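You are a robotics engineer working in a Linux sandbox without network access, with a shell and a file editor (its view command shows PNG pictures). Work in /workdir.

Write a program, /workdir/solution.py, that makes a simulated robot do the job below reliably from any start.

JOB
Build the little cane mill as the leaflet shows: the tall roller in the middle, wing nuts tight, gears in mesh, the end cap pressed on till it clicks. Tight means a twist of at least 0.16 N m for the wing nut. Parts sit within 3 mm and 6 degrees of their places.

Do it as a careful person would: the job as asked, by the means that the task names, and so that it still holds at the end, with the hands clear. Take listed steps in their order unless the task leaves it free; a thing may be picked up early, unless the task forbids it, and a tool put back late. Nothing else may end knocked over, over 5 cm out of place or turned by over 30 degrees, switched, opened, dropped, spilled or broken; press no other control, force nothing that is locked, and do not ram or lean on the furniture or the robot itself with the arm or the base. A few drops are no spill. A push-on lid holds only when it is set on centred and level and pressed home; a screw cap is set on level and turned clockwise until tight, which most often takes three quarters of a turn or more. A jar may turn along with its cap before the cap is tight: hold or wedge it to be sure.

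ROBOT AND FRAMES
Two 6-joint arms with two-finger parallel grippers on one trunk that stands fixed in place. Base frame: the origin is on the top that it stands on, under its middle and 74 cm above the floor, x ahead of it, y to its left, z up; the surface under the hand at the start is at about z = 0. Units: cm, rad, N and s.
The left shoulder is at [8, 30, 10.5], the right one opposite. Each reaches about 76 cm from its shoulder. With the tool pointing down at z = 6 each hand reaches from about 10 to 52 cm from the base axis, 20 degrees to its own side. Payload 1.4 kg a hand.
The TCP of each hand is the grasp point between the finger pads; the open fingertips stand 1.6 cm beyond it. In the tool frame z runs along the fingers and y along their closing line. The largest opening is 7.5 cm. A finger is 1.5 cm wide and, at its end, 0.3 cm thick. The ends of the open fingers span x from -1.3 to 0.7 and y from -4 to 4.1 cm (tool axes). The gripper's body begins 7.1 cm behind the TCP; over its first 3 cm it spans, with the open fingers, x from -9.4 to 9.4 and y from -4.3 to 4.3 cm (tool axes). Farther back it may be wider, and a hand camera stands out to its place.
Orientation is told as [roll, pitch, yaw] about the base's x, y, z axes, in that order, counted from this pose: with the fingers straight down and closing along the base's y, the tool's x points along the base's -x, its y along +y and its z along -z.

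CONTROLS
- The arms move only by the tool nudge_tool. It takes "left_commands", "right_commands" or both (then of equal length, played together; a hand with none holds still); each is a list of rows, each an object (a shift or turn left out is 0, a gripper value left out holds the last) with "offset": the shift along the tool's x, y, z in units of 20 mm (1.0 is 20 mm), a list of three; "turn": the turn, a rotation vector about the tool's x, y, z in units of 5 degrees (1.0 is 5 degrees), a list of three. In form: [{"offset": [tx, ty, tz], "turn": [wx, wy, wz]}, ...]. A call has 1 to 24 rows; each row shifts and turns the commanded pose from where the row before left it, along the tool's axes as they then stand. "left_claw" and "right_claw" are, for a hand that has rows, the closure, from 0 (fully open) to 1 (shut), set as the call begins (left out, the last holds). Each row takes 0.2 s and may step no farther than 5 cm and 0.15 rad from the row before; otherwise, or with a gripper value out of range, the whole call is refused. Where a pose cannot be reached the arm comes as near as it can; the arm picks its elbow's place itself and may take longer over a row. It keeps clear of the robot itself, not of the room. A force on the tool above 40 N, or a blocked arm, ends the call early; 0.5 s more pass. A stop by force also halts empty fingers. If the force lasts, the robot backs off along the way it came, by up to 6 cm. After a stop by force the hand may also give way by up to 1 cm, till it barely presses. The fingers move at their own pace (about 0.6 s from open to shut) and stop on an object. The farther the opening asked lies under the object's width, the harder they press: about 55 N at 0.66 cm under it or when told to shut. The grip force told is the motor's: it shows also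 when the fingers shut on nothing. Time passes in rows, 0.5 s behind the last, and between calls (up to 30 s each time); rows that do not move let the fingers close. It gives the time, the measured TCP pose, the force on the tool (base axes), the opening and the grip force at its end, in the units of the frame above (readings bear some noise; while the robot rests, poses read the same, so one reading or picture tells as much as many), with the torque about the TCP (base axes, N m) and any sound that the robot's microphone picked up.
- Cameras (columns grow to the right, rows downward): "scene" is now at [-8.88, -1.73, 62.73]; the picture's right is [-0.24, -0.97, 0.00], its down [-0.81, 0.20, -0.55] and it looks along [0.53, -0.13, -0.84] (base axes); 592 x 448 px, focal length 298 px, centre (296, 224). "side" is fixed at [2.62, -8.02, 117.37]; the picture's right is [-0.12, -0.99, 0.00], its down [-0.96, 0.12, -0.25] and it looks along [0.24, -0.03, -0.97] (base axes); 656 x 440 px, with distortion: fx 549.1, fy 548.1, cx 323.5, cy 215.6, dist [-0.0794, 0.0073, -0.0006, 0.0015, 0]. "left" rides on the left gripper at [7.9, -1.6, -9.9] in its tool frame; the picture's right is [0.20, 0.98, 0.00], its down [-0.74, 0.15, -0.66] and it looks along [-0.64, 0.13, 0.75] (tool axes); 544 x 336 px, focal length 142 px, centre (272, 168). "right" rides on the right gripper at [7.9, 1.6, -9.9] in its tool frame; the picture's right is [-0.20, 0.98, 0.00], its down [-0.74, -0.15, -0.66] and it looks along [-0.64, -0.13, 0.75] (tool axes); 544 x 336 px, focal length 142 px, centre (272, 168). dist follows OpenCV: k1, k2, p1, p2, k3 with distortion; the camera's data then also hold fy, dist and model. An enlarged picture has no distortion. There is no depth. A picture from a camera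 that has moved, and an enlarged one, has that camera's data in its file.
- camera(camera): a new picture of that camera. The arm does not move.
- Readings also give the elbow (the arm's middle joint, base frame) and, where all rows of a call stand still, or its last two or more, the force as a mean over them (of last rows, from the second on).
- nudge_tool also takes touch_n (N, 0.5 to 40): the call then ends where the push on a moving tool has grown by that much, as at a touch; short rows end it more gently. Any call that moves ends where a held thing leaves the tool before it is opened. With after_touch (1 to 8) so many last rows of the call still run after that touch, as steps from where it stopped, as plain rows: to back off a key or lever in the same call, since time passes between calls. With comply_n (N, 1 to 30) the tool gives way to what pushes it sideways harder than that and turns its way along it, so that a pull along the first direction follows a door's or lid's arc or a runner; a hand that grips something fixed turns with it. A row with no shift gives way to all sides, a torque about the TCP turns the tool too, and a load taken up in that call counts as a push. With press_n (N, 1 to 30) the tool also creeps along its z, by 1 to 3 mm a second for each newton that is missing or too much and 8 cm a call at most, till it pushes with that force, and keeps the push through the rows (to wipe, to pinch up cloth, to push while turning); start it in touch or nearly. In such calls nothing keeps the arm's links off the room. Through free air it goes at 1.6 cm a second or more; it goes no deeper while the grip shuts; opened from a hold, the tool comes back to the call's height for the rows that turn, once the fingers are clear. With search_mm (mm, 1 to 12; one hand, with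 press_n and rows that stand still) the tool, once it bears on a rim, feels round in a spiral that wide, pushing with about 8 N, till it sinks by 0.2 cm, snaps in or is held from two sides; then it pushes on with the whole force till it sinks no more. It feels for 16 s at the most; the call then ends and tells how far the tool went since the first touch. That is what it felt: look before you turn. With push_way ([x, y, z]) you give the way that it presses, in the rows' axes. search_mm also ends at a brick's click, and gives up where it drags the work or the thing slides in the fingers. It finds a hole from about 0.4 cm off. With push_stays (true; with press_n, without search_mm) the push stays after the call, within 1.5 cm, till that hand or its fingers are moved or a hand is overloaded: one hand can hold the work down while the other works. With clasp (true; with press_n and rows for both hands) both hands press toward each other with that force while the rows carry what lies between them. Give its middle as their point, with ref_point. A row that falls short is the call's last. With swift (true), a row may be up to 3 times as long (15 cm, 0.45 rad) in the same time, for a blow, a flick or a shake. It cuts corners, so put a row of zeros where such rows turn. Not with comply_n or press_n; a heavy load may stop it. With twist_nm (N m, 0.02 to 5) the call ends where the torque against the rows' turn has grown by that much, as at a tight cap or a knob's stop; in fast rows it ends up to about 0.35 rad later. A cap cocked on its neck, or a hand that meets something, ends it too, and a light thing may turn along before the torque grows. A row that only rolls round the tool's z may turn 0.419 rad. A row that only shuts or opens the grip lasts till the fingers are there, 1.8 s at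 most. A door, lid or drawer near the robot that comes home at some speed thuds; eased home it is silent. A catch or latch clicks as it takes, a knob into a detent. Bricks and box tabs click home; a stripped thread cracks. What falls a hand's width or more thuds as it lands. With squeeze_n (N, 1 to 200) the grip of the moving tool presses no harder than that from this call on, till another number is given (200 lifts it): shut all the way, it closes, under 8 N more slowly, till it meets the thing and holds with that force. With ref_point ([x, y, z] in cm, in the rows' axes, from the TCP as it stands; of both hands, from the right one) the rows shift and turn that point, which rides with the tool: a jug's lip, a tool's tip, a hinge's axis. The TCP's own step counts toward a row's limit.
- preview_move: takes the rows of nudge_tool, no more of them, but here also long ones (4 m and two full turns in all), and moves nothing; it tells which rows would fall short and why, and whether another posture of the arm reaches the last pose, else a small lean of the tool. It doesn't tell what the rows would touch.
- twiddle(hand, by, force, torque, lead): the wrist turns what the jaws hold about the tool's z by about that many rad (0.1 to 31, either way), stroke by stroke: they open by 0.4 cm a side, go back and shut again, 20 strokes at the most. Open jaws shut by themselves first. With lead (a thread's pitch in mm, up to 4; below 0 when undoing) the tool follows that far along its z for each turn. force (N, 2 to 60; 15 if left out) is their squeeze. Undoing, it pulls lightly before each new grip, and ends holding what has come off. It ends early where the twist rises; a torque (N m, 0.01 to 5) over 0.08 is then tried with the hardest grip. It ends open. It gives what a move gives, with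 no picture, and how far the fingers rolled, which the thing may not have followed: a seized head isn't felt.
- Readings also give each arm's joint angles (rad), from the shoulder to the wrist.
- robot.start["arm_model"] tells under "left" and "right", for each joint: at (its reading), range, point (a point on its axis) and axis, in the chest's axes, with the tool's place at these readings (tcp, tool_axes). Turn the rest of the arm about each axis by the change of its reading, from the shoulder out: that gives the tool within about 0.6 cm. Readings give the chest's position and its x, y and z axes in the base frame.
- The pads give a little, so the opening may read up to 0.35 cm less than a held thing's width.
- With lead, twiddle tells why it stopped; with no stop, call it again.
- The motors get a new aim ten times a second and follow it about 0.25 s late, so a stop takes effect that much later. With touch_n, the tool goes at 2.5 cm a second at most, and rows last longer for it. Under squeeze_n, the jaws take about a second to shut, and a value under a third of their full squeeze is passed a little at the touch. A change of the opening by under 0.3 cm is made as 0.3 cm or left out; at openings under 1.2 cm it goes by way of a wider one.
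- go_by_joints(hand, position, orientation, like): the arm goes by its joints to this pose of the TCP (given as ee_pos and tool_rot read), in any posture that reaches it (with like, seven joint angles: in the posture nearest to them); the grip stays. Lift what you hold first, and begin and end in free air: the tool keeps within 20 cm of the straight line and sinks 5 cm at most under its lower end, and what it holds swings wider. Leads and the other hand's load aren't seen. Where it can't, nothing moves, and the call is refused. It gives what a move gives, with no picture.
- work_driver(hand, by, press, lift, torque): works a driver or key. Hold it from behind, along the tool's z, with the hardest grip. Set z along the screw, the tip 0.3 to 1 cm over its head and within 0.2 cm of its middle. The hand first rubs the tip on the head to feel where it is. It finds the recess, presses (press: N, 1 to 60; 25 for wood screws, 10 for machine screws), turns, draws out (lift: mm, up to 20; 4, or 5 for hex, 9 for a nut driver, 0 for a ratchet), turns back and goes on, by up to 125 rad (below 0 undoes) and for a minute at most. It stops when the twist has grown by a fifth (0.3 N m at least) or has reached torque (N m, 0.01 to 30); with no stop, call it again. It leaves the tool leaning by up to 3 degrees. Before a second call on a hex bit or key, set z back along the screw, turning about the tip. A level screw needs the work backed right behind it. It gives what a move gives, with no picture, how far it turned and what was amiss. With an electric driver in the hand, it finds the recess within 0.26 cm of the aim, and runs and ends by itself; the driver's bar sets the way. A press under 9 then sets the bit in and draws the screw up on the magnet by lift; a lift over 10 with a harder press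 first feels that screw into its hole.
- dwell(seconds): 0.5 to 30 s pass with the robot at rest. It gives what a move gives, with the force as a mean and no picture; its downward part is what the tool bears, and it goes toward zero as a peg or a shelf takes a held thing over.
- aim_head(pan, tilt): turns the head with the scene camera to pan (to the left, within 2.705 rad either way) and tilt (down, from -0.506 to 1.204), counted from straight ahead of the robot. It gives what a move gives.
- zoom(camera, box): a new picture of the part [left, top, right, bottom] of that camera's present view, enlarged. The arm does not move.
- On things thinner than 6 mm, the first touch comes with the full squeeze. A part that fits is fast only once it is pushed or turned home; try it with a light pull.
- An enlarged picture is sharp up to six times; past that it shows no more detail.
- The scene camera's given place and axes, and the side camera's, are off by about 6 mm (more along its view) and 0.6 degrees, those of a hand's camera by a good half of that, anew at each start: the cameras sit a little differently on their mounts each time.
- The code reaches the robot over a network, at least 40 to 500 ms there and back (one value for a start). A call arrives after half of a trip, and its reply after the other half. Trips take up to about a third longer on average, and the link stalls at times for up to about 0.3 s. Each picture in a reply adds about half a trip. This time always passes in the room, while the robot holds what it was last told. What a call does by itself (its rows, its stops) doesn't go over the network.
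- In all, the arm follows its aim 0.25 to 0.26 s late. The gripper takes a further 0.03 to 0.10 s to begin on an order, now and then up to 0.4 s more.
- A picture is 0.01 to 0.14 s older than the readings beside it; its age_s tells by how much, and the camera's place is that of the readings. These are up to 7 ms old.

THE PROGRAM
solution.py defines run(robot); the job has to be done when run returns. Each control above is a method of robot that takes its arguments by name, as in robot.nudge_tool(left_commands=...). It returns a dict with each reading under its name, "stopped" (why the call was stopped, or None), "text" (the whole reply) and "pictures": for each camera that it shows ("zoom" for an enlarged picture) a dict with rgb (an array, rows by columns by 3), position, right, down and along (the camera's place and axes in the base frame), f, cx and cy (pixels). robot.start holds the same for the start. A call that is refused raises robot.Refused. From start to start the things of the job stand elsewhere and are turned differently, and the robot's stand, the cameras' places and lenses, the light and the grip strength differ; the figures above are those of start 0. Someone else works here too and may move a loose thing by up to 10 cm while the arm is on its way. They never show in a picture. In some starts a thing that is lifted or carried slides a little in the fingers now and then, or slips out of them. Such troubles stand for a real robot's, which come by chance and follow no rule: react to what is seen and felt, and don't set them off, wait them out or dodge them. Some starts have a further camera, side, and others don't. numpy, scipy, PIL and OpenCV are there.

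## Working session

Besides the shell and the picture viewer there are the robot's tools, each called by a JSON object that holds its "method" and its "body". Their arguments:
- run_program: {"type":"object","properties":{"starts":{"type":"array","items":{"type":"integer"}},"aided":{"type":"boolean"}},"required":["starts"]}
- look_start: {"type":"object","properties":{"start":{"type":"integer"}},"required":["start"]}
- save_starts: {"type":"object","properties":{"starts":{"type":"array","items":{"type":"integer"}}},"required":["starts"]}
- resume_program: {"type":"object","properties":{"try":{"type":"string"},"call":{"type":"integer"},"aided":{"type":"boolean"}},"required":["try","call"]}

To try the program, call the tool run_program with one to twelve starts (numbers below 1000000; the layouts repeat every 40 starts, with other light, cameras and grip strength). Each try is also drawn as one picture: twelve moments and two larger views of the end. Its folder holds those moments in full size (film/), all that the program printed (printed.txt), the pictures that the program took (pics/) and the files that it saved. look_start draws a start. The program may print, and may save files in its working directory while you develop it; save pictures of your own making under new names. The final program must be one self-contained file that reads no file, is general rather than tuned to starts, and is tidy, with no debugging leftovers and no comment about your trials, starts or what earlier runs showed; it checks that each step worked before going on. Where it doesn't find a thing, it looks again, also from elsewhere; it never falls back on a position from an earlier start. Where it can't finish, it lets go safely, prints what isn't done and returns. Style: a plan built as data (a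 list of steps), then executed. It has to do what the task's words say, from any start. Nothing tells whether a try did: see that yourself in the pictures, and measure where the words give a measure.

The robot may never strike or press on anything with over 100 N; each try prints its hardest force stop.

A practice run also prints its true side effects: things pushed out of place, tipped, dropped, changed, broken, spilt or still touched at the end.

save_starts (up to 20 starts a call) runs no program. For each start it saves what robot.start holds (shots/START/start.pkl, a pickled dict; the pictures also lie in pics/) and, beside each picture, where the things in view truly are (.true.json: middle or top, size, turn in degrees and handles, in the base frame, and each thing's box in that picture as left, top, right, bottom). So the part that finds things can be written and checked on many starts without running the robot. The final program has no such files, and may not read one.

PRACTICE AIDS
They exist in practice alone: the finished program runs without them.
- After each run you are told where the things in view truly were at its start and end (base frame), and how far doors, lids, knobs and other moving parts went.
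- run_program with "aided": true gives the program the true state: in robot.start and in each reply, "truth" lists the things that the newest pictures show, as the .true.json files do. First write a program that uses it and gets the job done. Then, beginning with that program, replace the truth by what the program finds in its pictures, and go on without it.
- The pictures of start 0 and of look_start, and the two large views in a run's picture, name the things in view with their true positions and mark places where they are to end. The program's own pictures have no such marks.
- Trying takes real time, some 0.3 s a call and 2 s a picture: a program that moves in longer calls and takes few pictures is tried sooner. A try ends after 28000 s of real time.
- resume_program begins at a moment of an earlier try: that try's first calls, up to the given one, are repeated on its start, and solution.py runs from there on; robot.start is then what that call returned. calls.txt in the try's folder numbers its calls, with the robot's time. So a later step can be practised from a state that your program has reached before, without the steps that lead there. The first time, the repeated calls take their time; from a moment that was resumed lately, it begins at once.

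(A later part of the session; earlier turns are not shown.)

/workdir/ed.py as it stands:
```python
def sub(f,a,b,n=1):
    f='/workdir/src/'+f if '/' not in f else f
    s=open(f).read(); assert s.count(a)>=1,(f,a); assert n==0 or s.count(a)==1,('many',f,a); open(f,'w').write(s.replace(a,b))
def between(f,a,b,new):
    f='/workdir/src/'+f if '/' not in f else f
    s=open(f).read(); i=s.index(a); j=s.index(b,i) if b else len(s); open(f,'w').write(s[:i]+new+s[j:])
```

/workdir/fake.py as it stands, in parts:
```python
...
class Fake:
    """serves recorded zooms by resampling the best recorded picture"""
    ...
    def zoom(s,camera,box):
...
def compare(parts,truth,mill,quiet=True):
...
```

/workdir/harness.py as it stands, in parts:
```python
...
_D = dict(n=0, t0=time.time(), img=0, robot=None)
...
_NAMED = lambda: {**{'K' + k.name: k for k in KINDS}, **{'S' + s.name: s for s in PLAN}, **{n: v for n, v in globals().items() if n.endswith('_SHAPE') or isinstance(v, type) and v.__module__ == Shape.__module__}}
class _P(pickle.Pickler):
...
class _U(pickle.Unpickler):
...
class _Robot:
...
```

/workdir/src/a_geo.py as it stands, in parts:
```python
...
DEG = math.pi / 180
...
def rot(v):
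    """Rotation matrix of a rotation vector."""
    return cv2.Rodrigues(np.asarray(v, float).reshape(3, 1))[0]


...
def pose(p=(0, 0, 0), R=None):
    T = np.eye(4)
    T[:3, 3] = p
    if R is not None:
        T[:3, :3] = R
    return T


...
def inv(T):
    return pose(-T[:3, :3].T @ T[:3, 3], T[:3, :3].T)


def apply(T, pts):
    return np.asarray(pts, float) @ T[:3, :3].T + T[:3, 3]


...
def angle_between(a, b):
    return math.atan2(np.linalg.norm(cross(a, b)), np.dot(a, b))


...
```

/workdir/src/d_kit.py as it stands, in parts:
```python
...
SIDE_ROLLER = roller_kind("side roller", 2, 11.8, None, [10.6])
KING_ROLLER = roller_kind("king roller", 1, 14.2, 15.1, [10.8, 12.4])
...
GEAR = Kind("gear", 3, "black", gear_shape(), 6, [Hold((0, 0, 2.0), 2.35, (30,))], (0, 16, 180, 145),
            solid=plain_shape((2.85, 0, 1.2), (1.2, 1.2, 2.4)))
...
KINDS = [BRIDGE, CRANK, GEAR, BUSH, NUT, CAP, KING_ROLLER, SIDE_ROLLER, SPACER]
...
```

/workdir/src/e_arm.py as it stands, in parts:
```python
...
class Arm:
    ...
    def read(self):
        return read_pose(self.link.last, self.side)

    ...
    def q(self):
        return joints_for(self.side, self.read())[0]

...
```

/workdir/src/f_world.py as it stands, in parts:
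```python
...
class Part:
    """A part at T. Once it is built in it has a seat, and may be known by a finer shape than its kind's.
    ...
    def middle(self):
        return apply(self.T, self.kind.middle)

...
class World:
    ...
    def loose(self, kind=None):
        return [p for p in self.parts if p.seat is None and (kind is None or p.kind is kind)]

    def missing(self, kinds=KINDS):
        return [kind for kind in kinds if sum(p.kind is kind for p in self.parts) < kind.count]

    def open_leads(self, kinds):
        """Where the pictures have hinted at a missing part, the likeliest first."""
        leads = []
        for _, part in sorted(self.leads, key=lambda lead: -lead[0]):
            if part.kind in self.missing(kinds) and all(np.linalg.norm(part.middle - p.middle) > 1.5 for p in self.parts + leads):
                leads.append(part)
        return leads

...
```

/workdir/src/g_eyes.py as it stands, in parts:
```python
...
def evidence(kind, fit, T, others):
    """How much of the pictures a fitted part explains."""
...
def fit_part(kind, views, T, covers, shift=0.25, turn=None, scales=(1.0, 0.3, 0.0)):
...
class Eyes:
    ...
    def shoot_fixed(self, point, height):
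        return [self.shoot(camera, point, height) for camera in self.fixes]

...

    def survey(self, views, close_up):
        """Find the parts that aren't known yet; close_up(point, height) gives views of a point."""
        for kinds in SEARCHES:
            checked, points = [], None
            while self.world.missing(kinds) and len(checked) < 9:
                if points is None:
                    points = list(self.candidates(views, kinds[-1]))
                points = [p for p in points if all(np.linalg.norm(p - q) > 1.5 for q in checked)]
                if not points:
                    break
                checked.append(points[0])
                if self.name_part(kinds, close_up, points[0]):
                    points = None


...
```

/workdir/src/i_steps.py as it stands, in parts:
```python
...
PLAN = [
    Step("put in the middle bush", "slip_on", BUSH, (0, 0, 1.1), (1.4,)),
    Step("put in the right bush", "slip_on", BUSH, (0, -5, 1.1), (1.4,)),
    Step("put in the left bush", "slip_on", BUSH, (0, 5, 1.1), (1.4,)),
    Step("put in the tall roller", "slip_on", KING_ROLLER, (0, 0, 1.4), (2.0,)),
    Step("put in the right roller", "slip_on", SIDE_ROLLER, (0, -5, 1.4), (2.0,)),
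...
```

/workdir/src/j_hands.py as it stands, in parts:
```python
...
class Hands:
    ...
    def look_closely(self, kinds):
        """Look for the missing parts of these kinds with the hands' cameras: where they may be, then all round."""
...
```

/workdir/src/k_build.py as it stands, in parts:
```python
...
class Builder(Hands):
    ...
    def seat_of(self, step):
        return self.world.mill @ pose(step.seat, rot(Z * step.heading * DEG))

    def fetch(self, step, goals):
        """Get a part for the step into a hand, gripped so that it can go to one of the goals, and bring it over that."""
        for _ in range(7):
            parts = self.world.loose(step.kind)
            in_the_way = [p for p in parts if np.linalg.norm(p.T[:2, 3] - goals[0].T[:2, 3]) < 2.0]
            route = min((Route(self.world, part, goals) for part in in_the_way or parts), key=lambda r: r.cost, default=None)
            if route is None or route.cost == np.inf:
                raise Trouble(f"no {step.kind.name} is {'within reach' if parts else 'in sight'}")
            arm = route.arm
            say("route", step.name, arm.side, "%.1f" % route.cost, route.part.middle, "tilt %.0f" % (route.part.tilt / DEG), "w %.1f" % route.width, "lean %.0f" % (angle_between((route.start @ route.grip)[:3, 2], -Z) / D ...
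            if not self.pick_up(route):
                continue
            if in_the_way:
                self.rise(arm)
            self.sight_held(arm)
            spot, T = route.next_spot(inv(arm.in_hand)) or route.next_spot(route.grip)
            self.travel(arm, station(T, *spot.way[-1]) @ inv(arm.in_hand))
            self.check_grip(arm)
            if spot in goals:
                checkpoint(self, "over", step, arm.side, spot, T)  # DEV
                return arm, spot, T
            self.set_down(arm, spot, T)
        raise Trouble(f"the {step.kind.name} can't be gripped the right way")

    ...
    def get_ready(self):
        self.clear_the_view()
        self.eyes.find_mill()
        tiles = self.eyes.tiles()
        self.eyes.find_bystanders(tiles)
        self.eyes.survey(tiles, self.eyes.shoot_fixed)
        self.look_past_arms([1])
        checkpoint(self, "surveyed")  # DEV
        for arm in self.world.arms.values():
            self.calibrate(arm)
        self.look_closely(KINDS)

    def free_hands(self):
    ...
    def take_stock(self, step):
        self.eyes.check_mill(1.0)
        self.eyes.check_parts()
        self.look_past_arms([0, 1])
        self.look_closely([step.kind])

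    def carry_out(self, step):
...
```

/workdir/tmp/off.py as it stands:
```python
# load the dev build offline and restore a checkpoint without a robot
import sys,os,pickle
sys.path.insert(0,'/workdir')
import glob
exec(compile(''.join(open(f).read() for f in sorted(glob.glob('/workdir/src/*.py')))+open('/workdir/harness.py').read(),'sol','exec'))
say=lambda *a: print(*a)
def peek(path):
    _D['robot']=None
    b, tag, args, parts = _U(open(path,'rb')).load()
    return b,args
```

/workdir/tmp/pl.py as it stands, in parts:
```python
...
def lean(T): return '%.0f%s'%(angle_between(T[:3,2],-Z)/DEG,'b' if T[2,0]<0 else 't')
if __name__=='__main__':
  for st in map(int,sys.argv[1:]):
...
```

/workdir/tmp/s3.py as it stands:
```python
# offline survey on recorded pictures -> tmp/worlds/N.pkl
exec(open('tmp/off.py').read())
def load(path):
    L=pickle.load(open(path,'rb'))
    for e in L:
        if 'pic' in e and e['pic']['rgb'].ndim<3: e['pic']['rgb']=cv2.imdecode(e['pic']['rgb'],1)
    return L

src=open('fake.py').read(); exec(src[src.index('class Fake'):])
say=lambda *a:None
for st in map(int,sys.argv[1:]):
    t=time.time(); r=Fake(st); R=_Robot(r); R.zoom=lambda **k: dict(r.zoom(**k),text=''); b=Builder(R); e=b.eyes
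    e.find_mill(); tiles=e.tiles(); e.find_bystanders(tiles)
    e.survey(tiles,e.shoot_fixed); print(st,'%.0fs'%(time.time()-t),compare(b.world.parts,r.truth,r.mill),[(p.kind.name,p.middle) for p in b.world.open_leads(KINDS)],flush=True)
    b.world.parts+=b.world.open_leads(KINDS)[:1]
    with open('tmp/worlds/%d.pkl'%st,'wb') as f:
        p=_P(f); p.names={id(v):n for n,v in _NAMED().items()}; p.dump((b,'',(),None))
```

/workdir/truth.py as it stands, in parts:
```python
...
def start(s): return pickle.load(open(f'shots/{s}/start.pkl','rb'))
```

View /workdir/tmp/m.png

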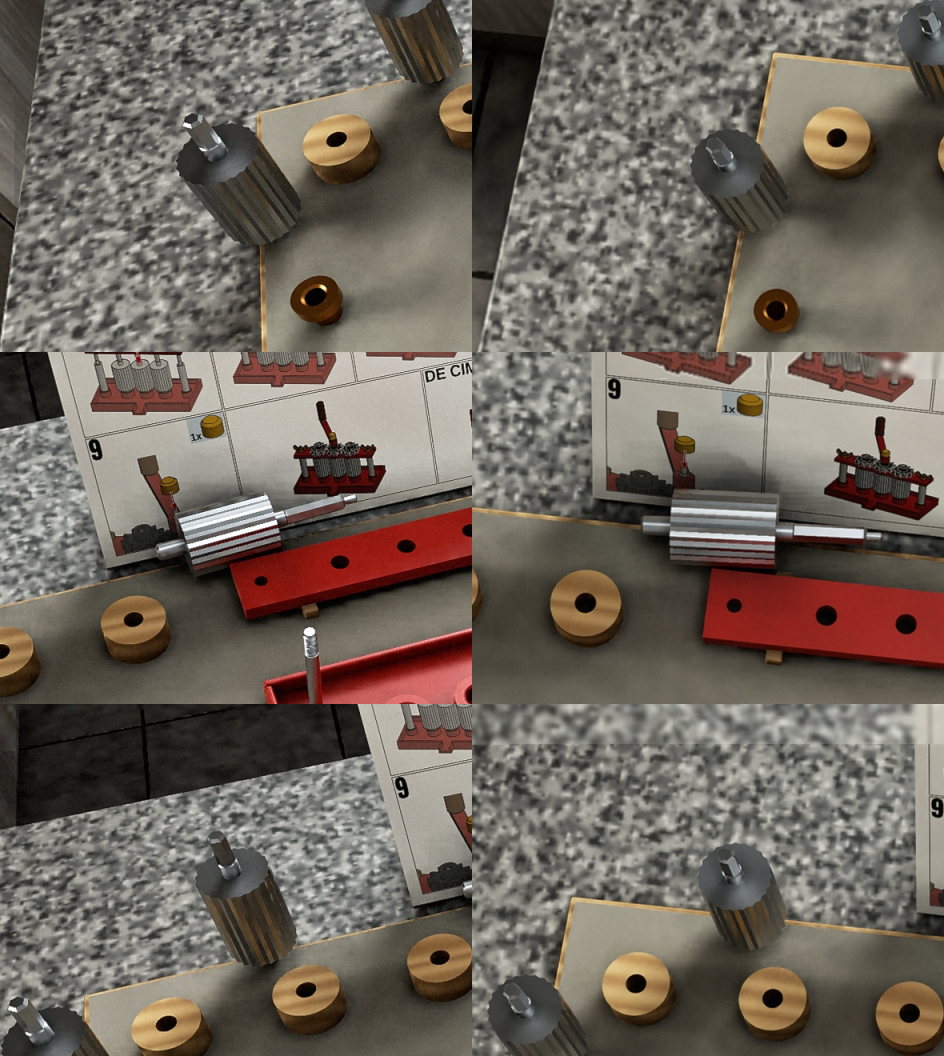

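```bash
cd /workdir && python3 - <<'E'
from ed import *
sub('g_eyes.py','''    def survey(self, views, close_up):''','''    def sort_rollers(self):
        """Of the loose rollers, the one that shows the most of a long shaft is the tall one."""
        world, readings = self.world, []
        rollers = world.loose(KING_ROLLER) + world.loose(SIDE_ROLLER)
        for roller in rollers if world.loose(KING_ROLLER) and len(rollers) == 3 else ():
            views, covers = self.shoot_fixed(apply(roller.T, 7 * Z), 24.0), world.covers([roller])
            ends = [roller.T, roller.T @ pose(10.5 * Z, rot(X * math.pi))][:1 + (roller.tilt > 45 * DEG)]
            best = {}
            for kind in (KING_ROLLER, SIDE_ROLLER):
                fits = [fit_part(kind, views, T, covers, 0.15, 2.0) for T in ends]
                best[kind] = max(((evidence(kind, fit, T, covers), T) for fit, T in fits), key=lambda pair: pair[0])
            readings.append((best[KING_ROLLER][0] - best[SIDE_ROLLER][0], roller, best))
        for rank, (_, roller, best) in enumerate(sorted(readings, key=lambda reading: -reading[0])):
            say("sort", roller.kind.name, roller.middle, ["%.1f" % v[0] for v in best.values()])  # DEV
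            roller.kind = SIDE_ROLLER if rank else KING_ROLLER
            roller.T = best[roller.kind][1]

    def survey(self, views, close_up):''')
sub('k_build.py','''        self.look_closely(KINDS)''','''        self.look_closely(KINDS)
        self.eyes.sort_rollers()''')
sub('k_build.py','''        self.look_closely([step.kind])''','''        self.look_closely([step.kind])
        self.eyes.sort_rollers()''')
E
cat > tmp/s4.py <<'E'
exec(open('tmp/off.py').read())
s=open('tmp/s3.py').read(); exec(s[s.index('def load'):s.index('say=lambda')])
for st in map(int,sys.argv[1:]):
    r=Fake(st); R=_Robot(r); R.zoom=lambda **k: dict(r.zoom(**k),text=''); _D['robot']=R
    b,_,_,_=_U(open('tmp/worlds/%d.pkl'%st,'rb')).load(); w=b.world
    for p in w.open_leads(KINDS):
        if w.missing([p.kind]): w.parts.append(p)
    b.eyes.sort_rollers(); print(st,compare(w.parts,r.truth,r.mill),flush=True)
    with open('tmp/worlds/%d.pkl'%st,'wb') as f:
        p=_P(f); p.names={id(v):n for n,v in _NAMED().items()}; p.dump((b,'',(),None))
E
export OMP_NUM_THREADS=1 OPENBLAS_NUM_THREADS=1; python3 tmp/s4.py 44 45 46 51 53 > tmp/a.txt 2>&1 & python3 tmp/s4.py 56 58 65 74 78 > tmp/b.txt 2>&1; wait; cat tmp/a.txt tmp/b.txt | cut -c1-150
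cat > tmp/pl3.py <<'E'
# plan all steps offline on stored worlds: files as arguments
exec(open('tmp/off.py').read())
say=lambda *a:None
class Done(Exception): pass
def lean(T): return '%.0f%s'%(angle_between(T[:3,2],-Z)/DEG,'b' if T[2,0]<0 else 't')
def mock(b,out):
    w=b.world
    def pick_up(route):
        arm,p=route.arm,route.part; p.T=route.start; arm.held,arm.in_hand,arm.held_width=p,inv(route.grip),route.width; p.home=p.T
        out.append('%s:%s%.1f t%.0f w%.1f %s'%(p.kind.name,arm.side[0],route.cost,p.tilt/DEG,route.width,lean(route.start@route.grip))); b.worst=max(b.worst,route.cost); return True
    def set_down(arm,spot,T): arm.held.T=spot.rest.T; arm.held=None; out.append('>%s%s%s'%(lean(T@inv(arm.in_hand)),'H' if spot.socket else '',spot.rest.T[:2,3].round(0)))
    def put_in(arm,seat,*a,**k):
        out.append('>'+lean(seat@inv(arm.in_hand))); arm.held.T=arm.held.seat=b.seat_of(b.step); arm.held=None; raise Done
    b.pick_up,b.set_down,b.put_in=pick_up,set_down,put_in
    for n in ('travel','sight_held','check_grip','rise','park'): setattr(b,n,lambda *a,**k:None)
    b.eyes.find_turn=lambda part,shape,period: 0.0 if part.kind is GEAR else 0.4
def plan(f):
    b,_=peek(f); w=b.world; out=[]; mock(b,out); t=time.time(); lines=[]
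    for step in PLAN:
        b.step=step; b.worst=0; del out[:]
        if step.skill=='tighten': continue
        if not w.loose(step.kind): w.parts.append(Part(step.kind,b.seat_of(step),b.seat_of(step))); continue
        try: getattr(b,step.skill)(step)
        except Done: pass
        except Trouble as e:
            p=w.loose(step.kind)[0]; out.append('FAIL %s %s'%(e,[(q.middle.round(1),round(q.tilt/DEG)) for q in w.loose(step.kind)])); p.T=p.seat=b.seat_of(step); b.worst=99
            for a in w.arms.values(): a.held=None
        if b.worst>4.5 or len(out)>2: lines.append('   '+step.name+': '+' '.join(out))
    print(f,inv(w.stand[0][1])[:2,3].round(0),'%.0fs'%(time.time()-t),*lines,sep='\n' if 0 else ' \n'[:1]) if not lines else print(f,inv(w.stand[0][1])[:2,3].round(0),'%.0fs\n'%(time.time()-t)+'\n'.join(lines),flush=True)
if __name__=='__main__':
    for f in sys.argv[1:]: plan(f)
E
for s in 80 81 82 83 89 106 110 117; do cp $(ls runs/041_start$s/ck/* | head -1) tmp/worlds/$s.pkl; done
python3 tmp/pl3.py tmp/worlds/{44,45,46,51,53,80,82}.pkl > tmp/a.txt 2>&1 & python3 tmp/pl3.py tmp/worlds/{56,58,65,74,78,81,89}.pkl > tmp/b.txt 2>&1; wait; cat tmp/a.txt tmp/b.txt
```

```text
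sort king roller [31.01 25.4   1.19] ['23.0', '20.2']
sort side roller [ 0.04 53.36  1.1 ] ['12.6', '14.3']
sort side roller [13.89 28.95  6.16] ['14.2', '18.1']
44 []
sort king roller [13.96 19.98  7.73] ['18.2', '14.7']
sort side roller [24.65 27.21  1.63] ['9.1', '11.2']
sort side roller [19.14 38.94  5.99] ['11.0', '14.1']
45 []
sort side roller [19.85 11.31  2.33] ['25.8', '21.7']
sort king roller [19.5  31.3   7.58] ['14.2', '17.7']
sort side roller [ 9.21 42.81  5.87] ['15.5', '19.3']
46 []
sort king roller [23.74 11.16  1.15] ['24.5', '20.7']
sort side roller [19.95 30.1   5.89] ['17.7', '20.2']
sort side roller [18.64 36.91  5.85] ['13.7', '16.8']
51 []
sort king roller [14.01 20.    7.65] ['21.7', '18.6']
sort side roller [19.19 38.2   2.36] ['13.6', '14.5']
sort side roller [12.89 43.58  5.93] ['16.6', '19.8']
53 []
sort king roller [30.67 36.09  1.15] ['19.0', '15.2']
sort side roller [21.19 27.39  4.76] ['15.8', '18.3']
sort side roller [ 2.53 37.69  2.31] ['22.3', '26.3']
56 []
sort king roller [25.22 25.75  1.27] ['16.6', '16.1']
sort side roller [13.99 29.    6.06] ['13.3', '15.8']
sort side roller [21.27 30.53  4.66] ['12.3', '15.4']
58 []
sort king roller [23.65 10.73  1.09] ['23.1', '19.7']
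sort side roller [13.99 29.02  6.03] ['19.2', '21.9']
sort side roller [ 5.98 40.71  5.9 ] ['13.8', '17.4']
65 []
sort king roller [14.01 20.    7.66] ['20.6', '18.6']
sort side roller [19.92 29.7   5.95] ['14.2', '17.1']
sort side roller [14.41 42.51  5.93] ['16.8', '19.9']
74 ['MISS wing nut [-15.6 -35.1  -0.3] tilt 90']
78 ['MISS side roller [21.2 27.1  4.7] tilt 0']
Traceback (most recent call last):
  File "/workdir/tmp/pl3.py", line 31, in <module>
    for f in sys.argv[1:]: plan(f)
                           ~~~~^^^
  File "/workdir/tmp/pl3.py", line 23, in plan
    try: getattr(b,step.skill)(step)
         ~~~~~~~~~~~~~~~~~~~~~^^^^^^
  File "sol", line 2402, in slip_on
  File "sol", line 2398, in set_on
  File "sol", line 2378, in fetch
  File "sol", line 2625, in checkpoint
AttributeError: Can't get local object 'mock.<locals>.<lambda>'
Traceback (most recent call last):
  File "/workdir/tmp/pl3.py", line 31, in <module>
    for f in sys.argv[1:]: plan(f)
                           ~~~~^^^
  File "/workdir/tmp/pl3.py", line 23, in plan
    try: getattr(b,step.skill)(step)
         ~~~~~~~~~~~~~~~~~~~~~^^^^^^
  File "sol", line 2402, in slip_on
  File "sol", line 2398, in set_on
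  File "sol", line 2378, in fetch
  File "sol", line 2625, in checkpoint
AttributeError: Can't get local object 'mock.<locals>.<lambda>'
```

```bash
cd /workdir && rm -rf ck; sed -i 's/^say=lambda \*a:None$/say=checkpoint=lambda *a:None/' tmp/pl3.py; export OMP_NUM_THREADS=1 OPENBLAS_NUM_THREADS=1
python3 tmp/pl3.py tmp/worlds/{44,45,46,51,53,80,82}.pkl > tmp/a.txt 2>&1 & python3 tmp/pl3.py tmp/worlds/{56,58,65,74,78,81,89}.pkl > tmp/b.txt 2>&1; wait; cat tmp/a.txt tmp/b.txt
```

```text
tmp/worlds/44.pkl [33. -3.] 92s
   put in the right bush: bush:r7.8 t72 w2.8 22t >50b[  0. -40.] bush:r2.1 t0 w2.8 10b >10b
   put in the left bush: bush:l15.8 t179 w1.8 30t >48b[-19.  15.] bush:r7.6 t72 w2.8 22t >50b[  0. -40.] bush:r2.3 t0 w2.8 10b >10b
   put in the tall roller: FAIL no king roller is within reach [(array([31. , 25.4,  1.2]), 89)]
   put in the left roller: side roller:l5.5 t90 w4.7 25t >70b
   put on the crank: crank:r8.5 t1 w1.5 11b >10b[ -1. -42.] crank:r2.5 t0 w1.5 25b >25b
tmp/worlds/45.pkl [ 33. -12.] 58s
   put in the left roller: side roller:l10.5 t100 w4.7 30b >40b[-15.  17.] side roller:r4.6 t90 w4.7 30b >60t
   start the left wing nut: wing nut:l13.0 t126 w4.2 1b >35t[-9. 19.] wing nut:l4.2 t90 w4.2 30t >60b
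   press on the end cap: end cap:r10.2 t176 w2.2 26t >48b[-8. 19.] end cap:l2.9 t90 w2.2 30t >60b
tmp/worlds/46.pkl [ 33. -21.] 125s
   put in the right bush: bush:l6.9 t0 w2.8 20b >20b[-18.  20.] bush:r2.1 t0 w2.8 10b >10b
   put in the left bush: bush:r7.5 t75 w2.8 35b >40t[ -8. -30.] bush:r2.1 t0 w2.8 10b >10b
   put in the tall roller: FAIL no king roller is within reach [(array([19.9,  9.7,  2.3]), 90)]
   start the right wing nut: wing nut:r7.7 t48 w0.3 18b >30t[ -2. -24.] wing nut:r2.0 t0 w4.2 20b >20b
   start the left wing nut: wing nut:r12.5 t127 w4.2 2t >35b[-0. 39.] wing nut:l3.7 t90 w4.2 40t >50b
tmp/worlds/51.pkl [ 33. -12.] 56s
   put in the left bush: bush:l12.5 t179 w1.8 49b >28t[ 2. 31.] bush:l3.3 t72 w2.8 52b >20t
   start the left wing nut: wing nut:r8.8 t4 w4.2 4b >0t[-18.   4.] wing nut:l2.0 t0 w4.2 25b >25b
   put on the crank: crank:r8.6 t1 w1.5 11b >10b[ -1. -30.] crank:r2.5 t0 w1.5 25b >25b
tmp/worlds/53.pkl [ 33. -22.] 35s
   put in the left roller: side roller:l5.2 t90 w4.7 42t >60b
   start the left wing nut: FAIL no wing nut is within reach [(array([-15.6, -23.2,  -0.3]), 93)]
tmp/worlds/80.pkl [ 33. -21.] 69s
   put in the right roller: side roller:l10.6 t90 w4.7 40b >50tH[14. 20.] side roller:r2.0 t0 w1.1 30b >30b
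   put in the left roller: side roller:l10.9 t90 w4.7 43b >40b[-15.  27.] side roller:r4.3 t90 w4.7 30b >60t
   start the left wing nut: wing nut:r8.5 t27 w0.3 4b >25t[ -4. -28.] wing nut:r1.9 t0 w4.2 20b >20b
   put on the crank: crank:r8.9 t1 w1.5 11b >10b[-10. -37.] crank:r2.8 t0 w1.5 20b >20b
tmp/worlds/82.pkl [33. -7.] 23s
   put in the left roller: side roller:l14.1 t90 w4.7 30b >30b[ 2. 34.] side roller:l7.9 t90 w4.7 33t >60b
tmp/worlds/56.pkl [33. -2.] 33s
   put in the tall roller: king roller:l7.7 t90 w4.7 30b >30b[-14.  11.] king roller:r1.9 t90 w4.7 50b >40t
   put in the left roller: side roller:l8.5 t90 w4.7 50b >40tH[14. 38.] side roller:l1.4 t0 w1.1 20b >20b
tmp/worlds/58.pkl [33. -2.] 96s
   put in the right bush: bush:l7.9 t74 w2.8 24t >50b[-18. -14.] bush:r2.1 t0 w2.8 10b >10b
   put in the left bush: bush:r15.9 t180 w1.8 30t >48b[-19.   1.] bush:l7.5 t72 w2.8 42b >30t[ 2. 36.] bush:l2.1 t0 w2.8 10b >10b
   put in the tall roller: FAIL no king roller is within reach [(array([25.2, 25.7,  1.3]), 102)]
   start the left wing nut: wing nut:r8.0 t3 w1.8 3b >0t[-18.  -6.] wing nut:l1.9 t0 w4.2 20b >20b
tmp/worlds/65.pkl [ 32. -22.] 65s
   put in the right bush: bush:l7.0 t0 w2.8 20b >20b[-16.  20.] bush:r2.1 t0 w2.8 10b >10b
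tmp/worlds/74.pkl [28. -7.] 12s
tmp/worlds/78.pkl [ 33. -22.] 62s
   put in the left bush: bush:l8.0 t90 w2.8 30t >45b[-16.  20.] bush:r2.1 t0 w2.8 10b >10b
   put in the tall roller: king roller:l7.9 t101 w4.7 41b >50b[ 0. 46.] king roller:r1.7 t90 w4.7 50b >40t
   put in the right roller: side roller:l11.0 t90 w4.7 30b >30b[-3. 43.] side roller:r5.0 t90 w4.7 30t >60b
   press on the end cap: end cap:r6.2 t89 w2.2 18t >80b
tmp/worlds/81.pkl [ 32. -12.] 49s
   put in the left bush: bush:l9.8 t71 w2.8 9t >8t[ 3. 39.] bush:l2.9 t72 w2.8 52b >20t
   put in the left roller: side roller:l10.6 t101 w4.7 24b >30b[-19.  15.] side roller:r4.7 t90 w4.7 30b >60t
tmp/worlds/89.pkl [ 33. -13.] 45s
   put in the right bush: bush:l6.9 t0 w2.8 10b >10b[-18.  12.] bush:r2.1 t0 w2.8 10b >10b
   put on the crank: crank:r8.5 t0 w1.5 0b >0t[ -1. -30.] crank:r2.6 t0 w1.5 20b >20b
```

```bash
cd /workdir && ls && wc -l src/* && ls runs | tail -20
```

```text
build.py
dev.py
ed.py
exp
fake.py
harness.py
lg.sh
lib.py
mont.py
pics
runs
shots
solution.py
src
start0
tmp
truth.py
   176 src/a_geo.py
   156 src/b_shape.py
   272 src/c_fit.py
   285 src/d_kit.py
   279 src/e_arm.py
   178 src/f_world.py
   382 src/g_eyes.py
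   214 src/h_plan.py
    40 src/i_steps.py
   356 src/j_hands.py
   257 src/k_build.py
  2595 total
029_start20
030_start20
031_start20
032_start20
033_start20
034_start20
035_start20
036_start20
037_start20
038_start20
039_start20
040_start20
041_start106
041_start110
041_start117
041_start80
041_start81
041_start82
041_start83
041_start89
```

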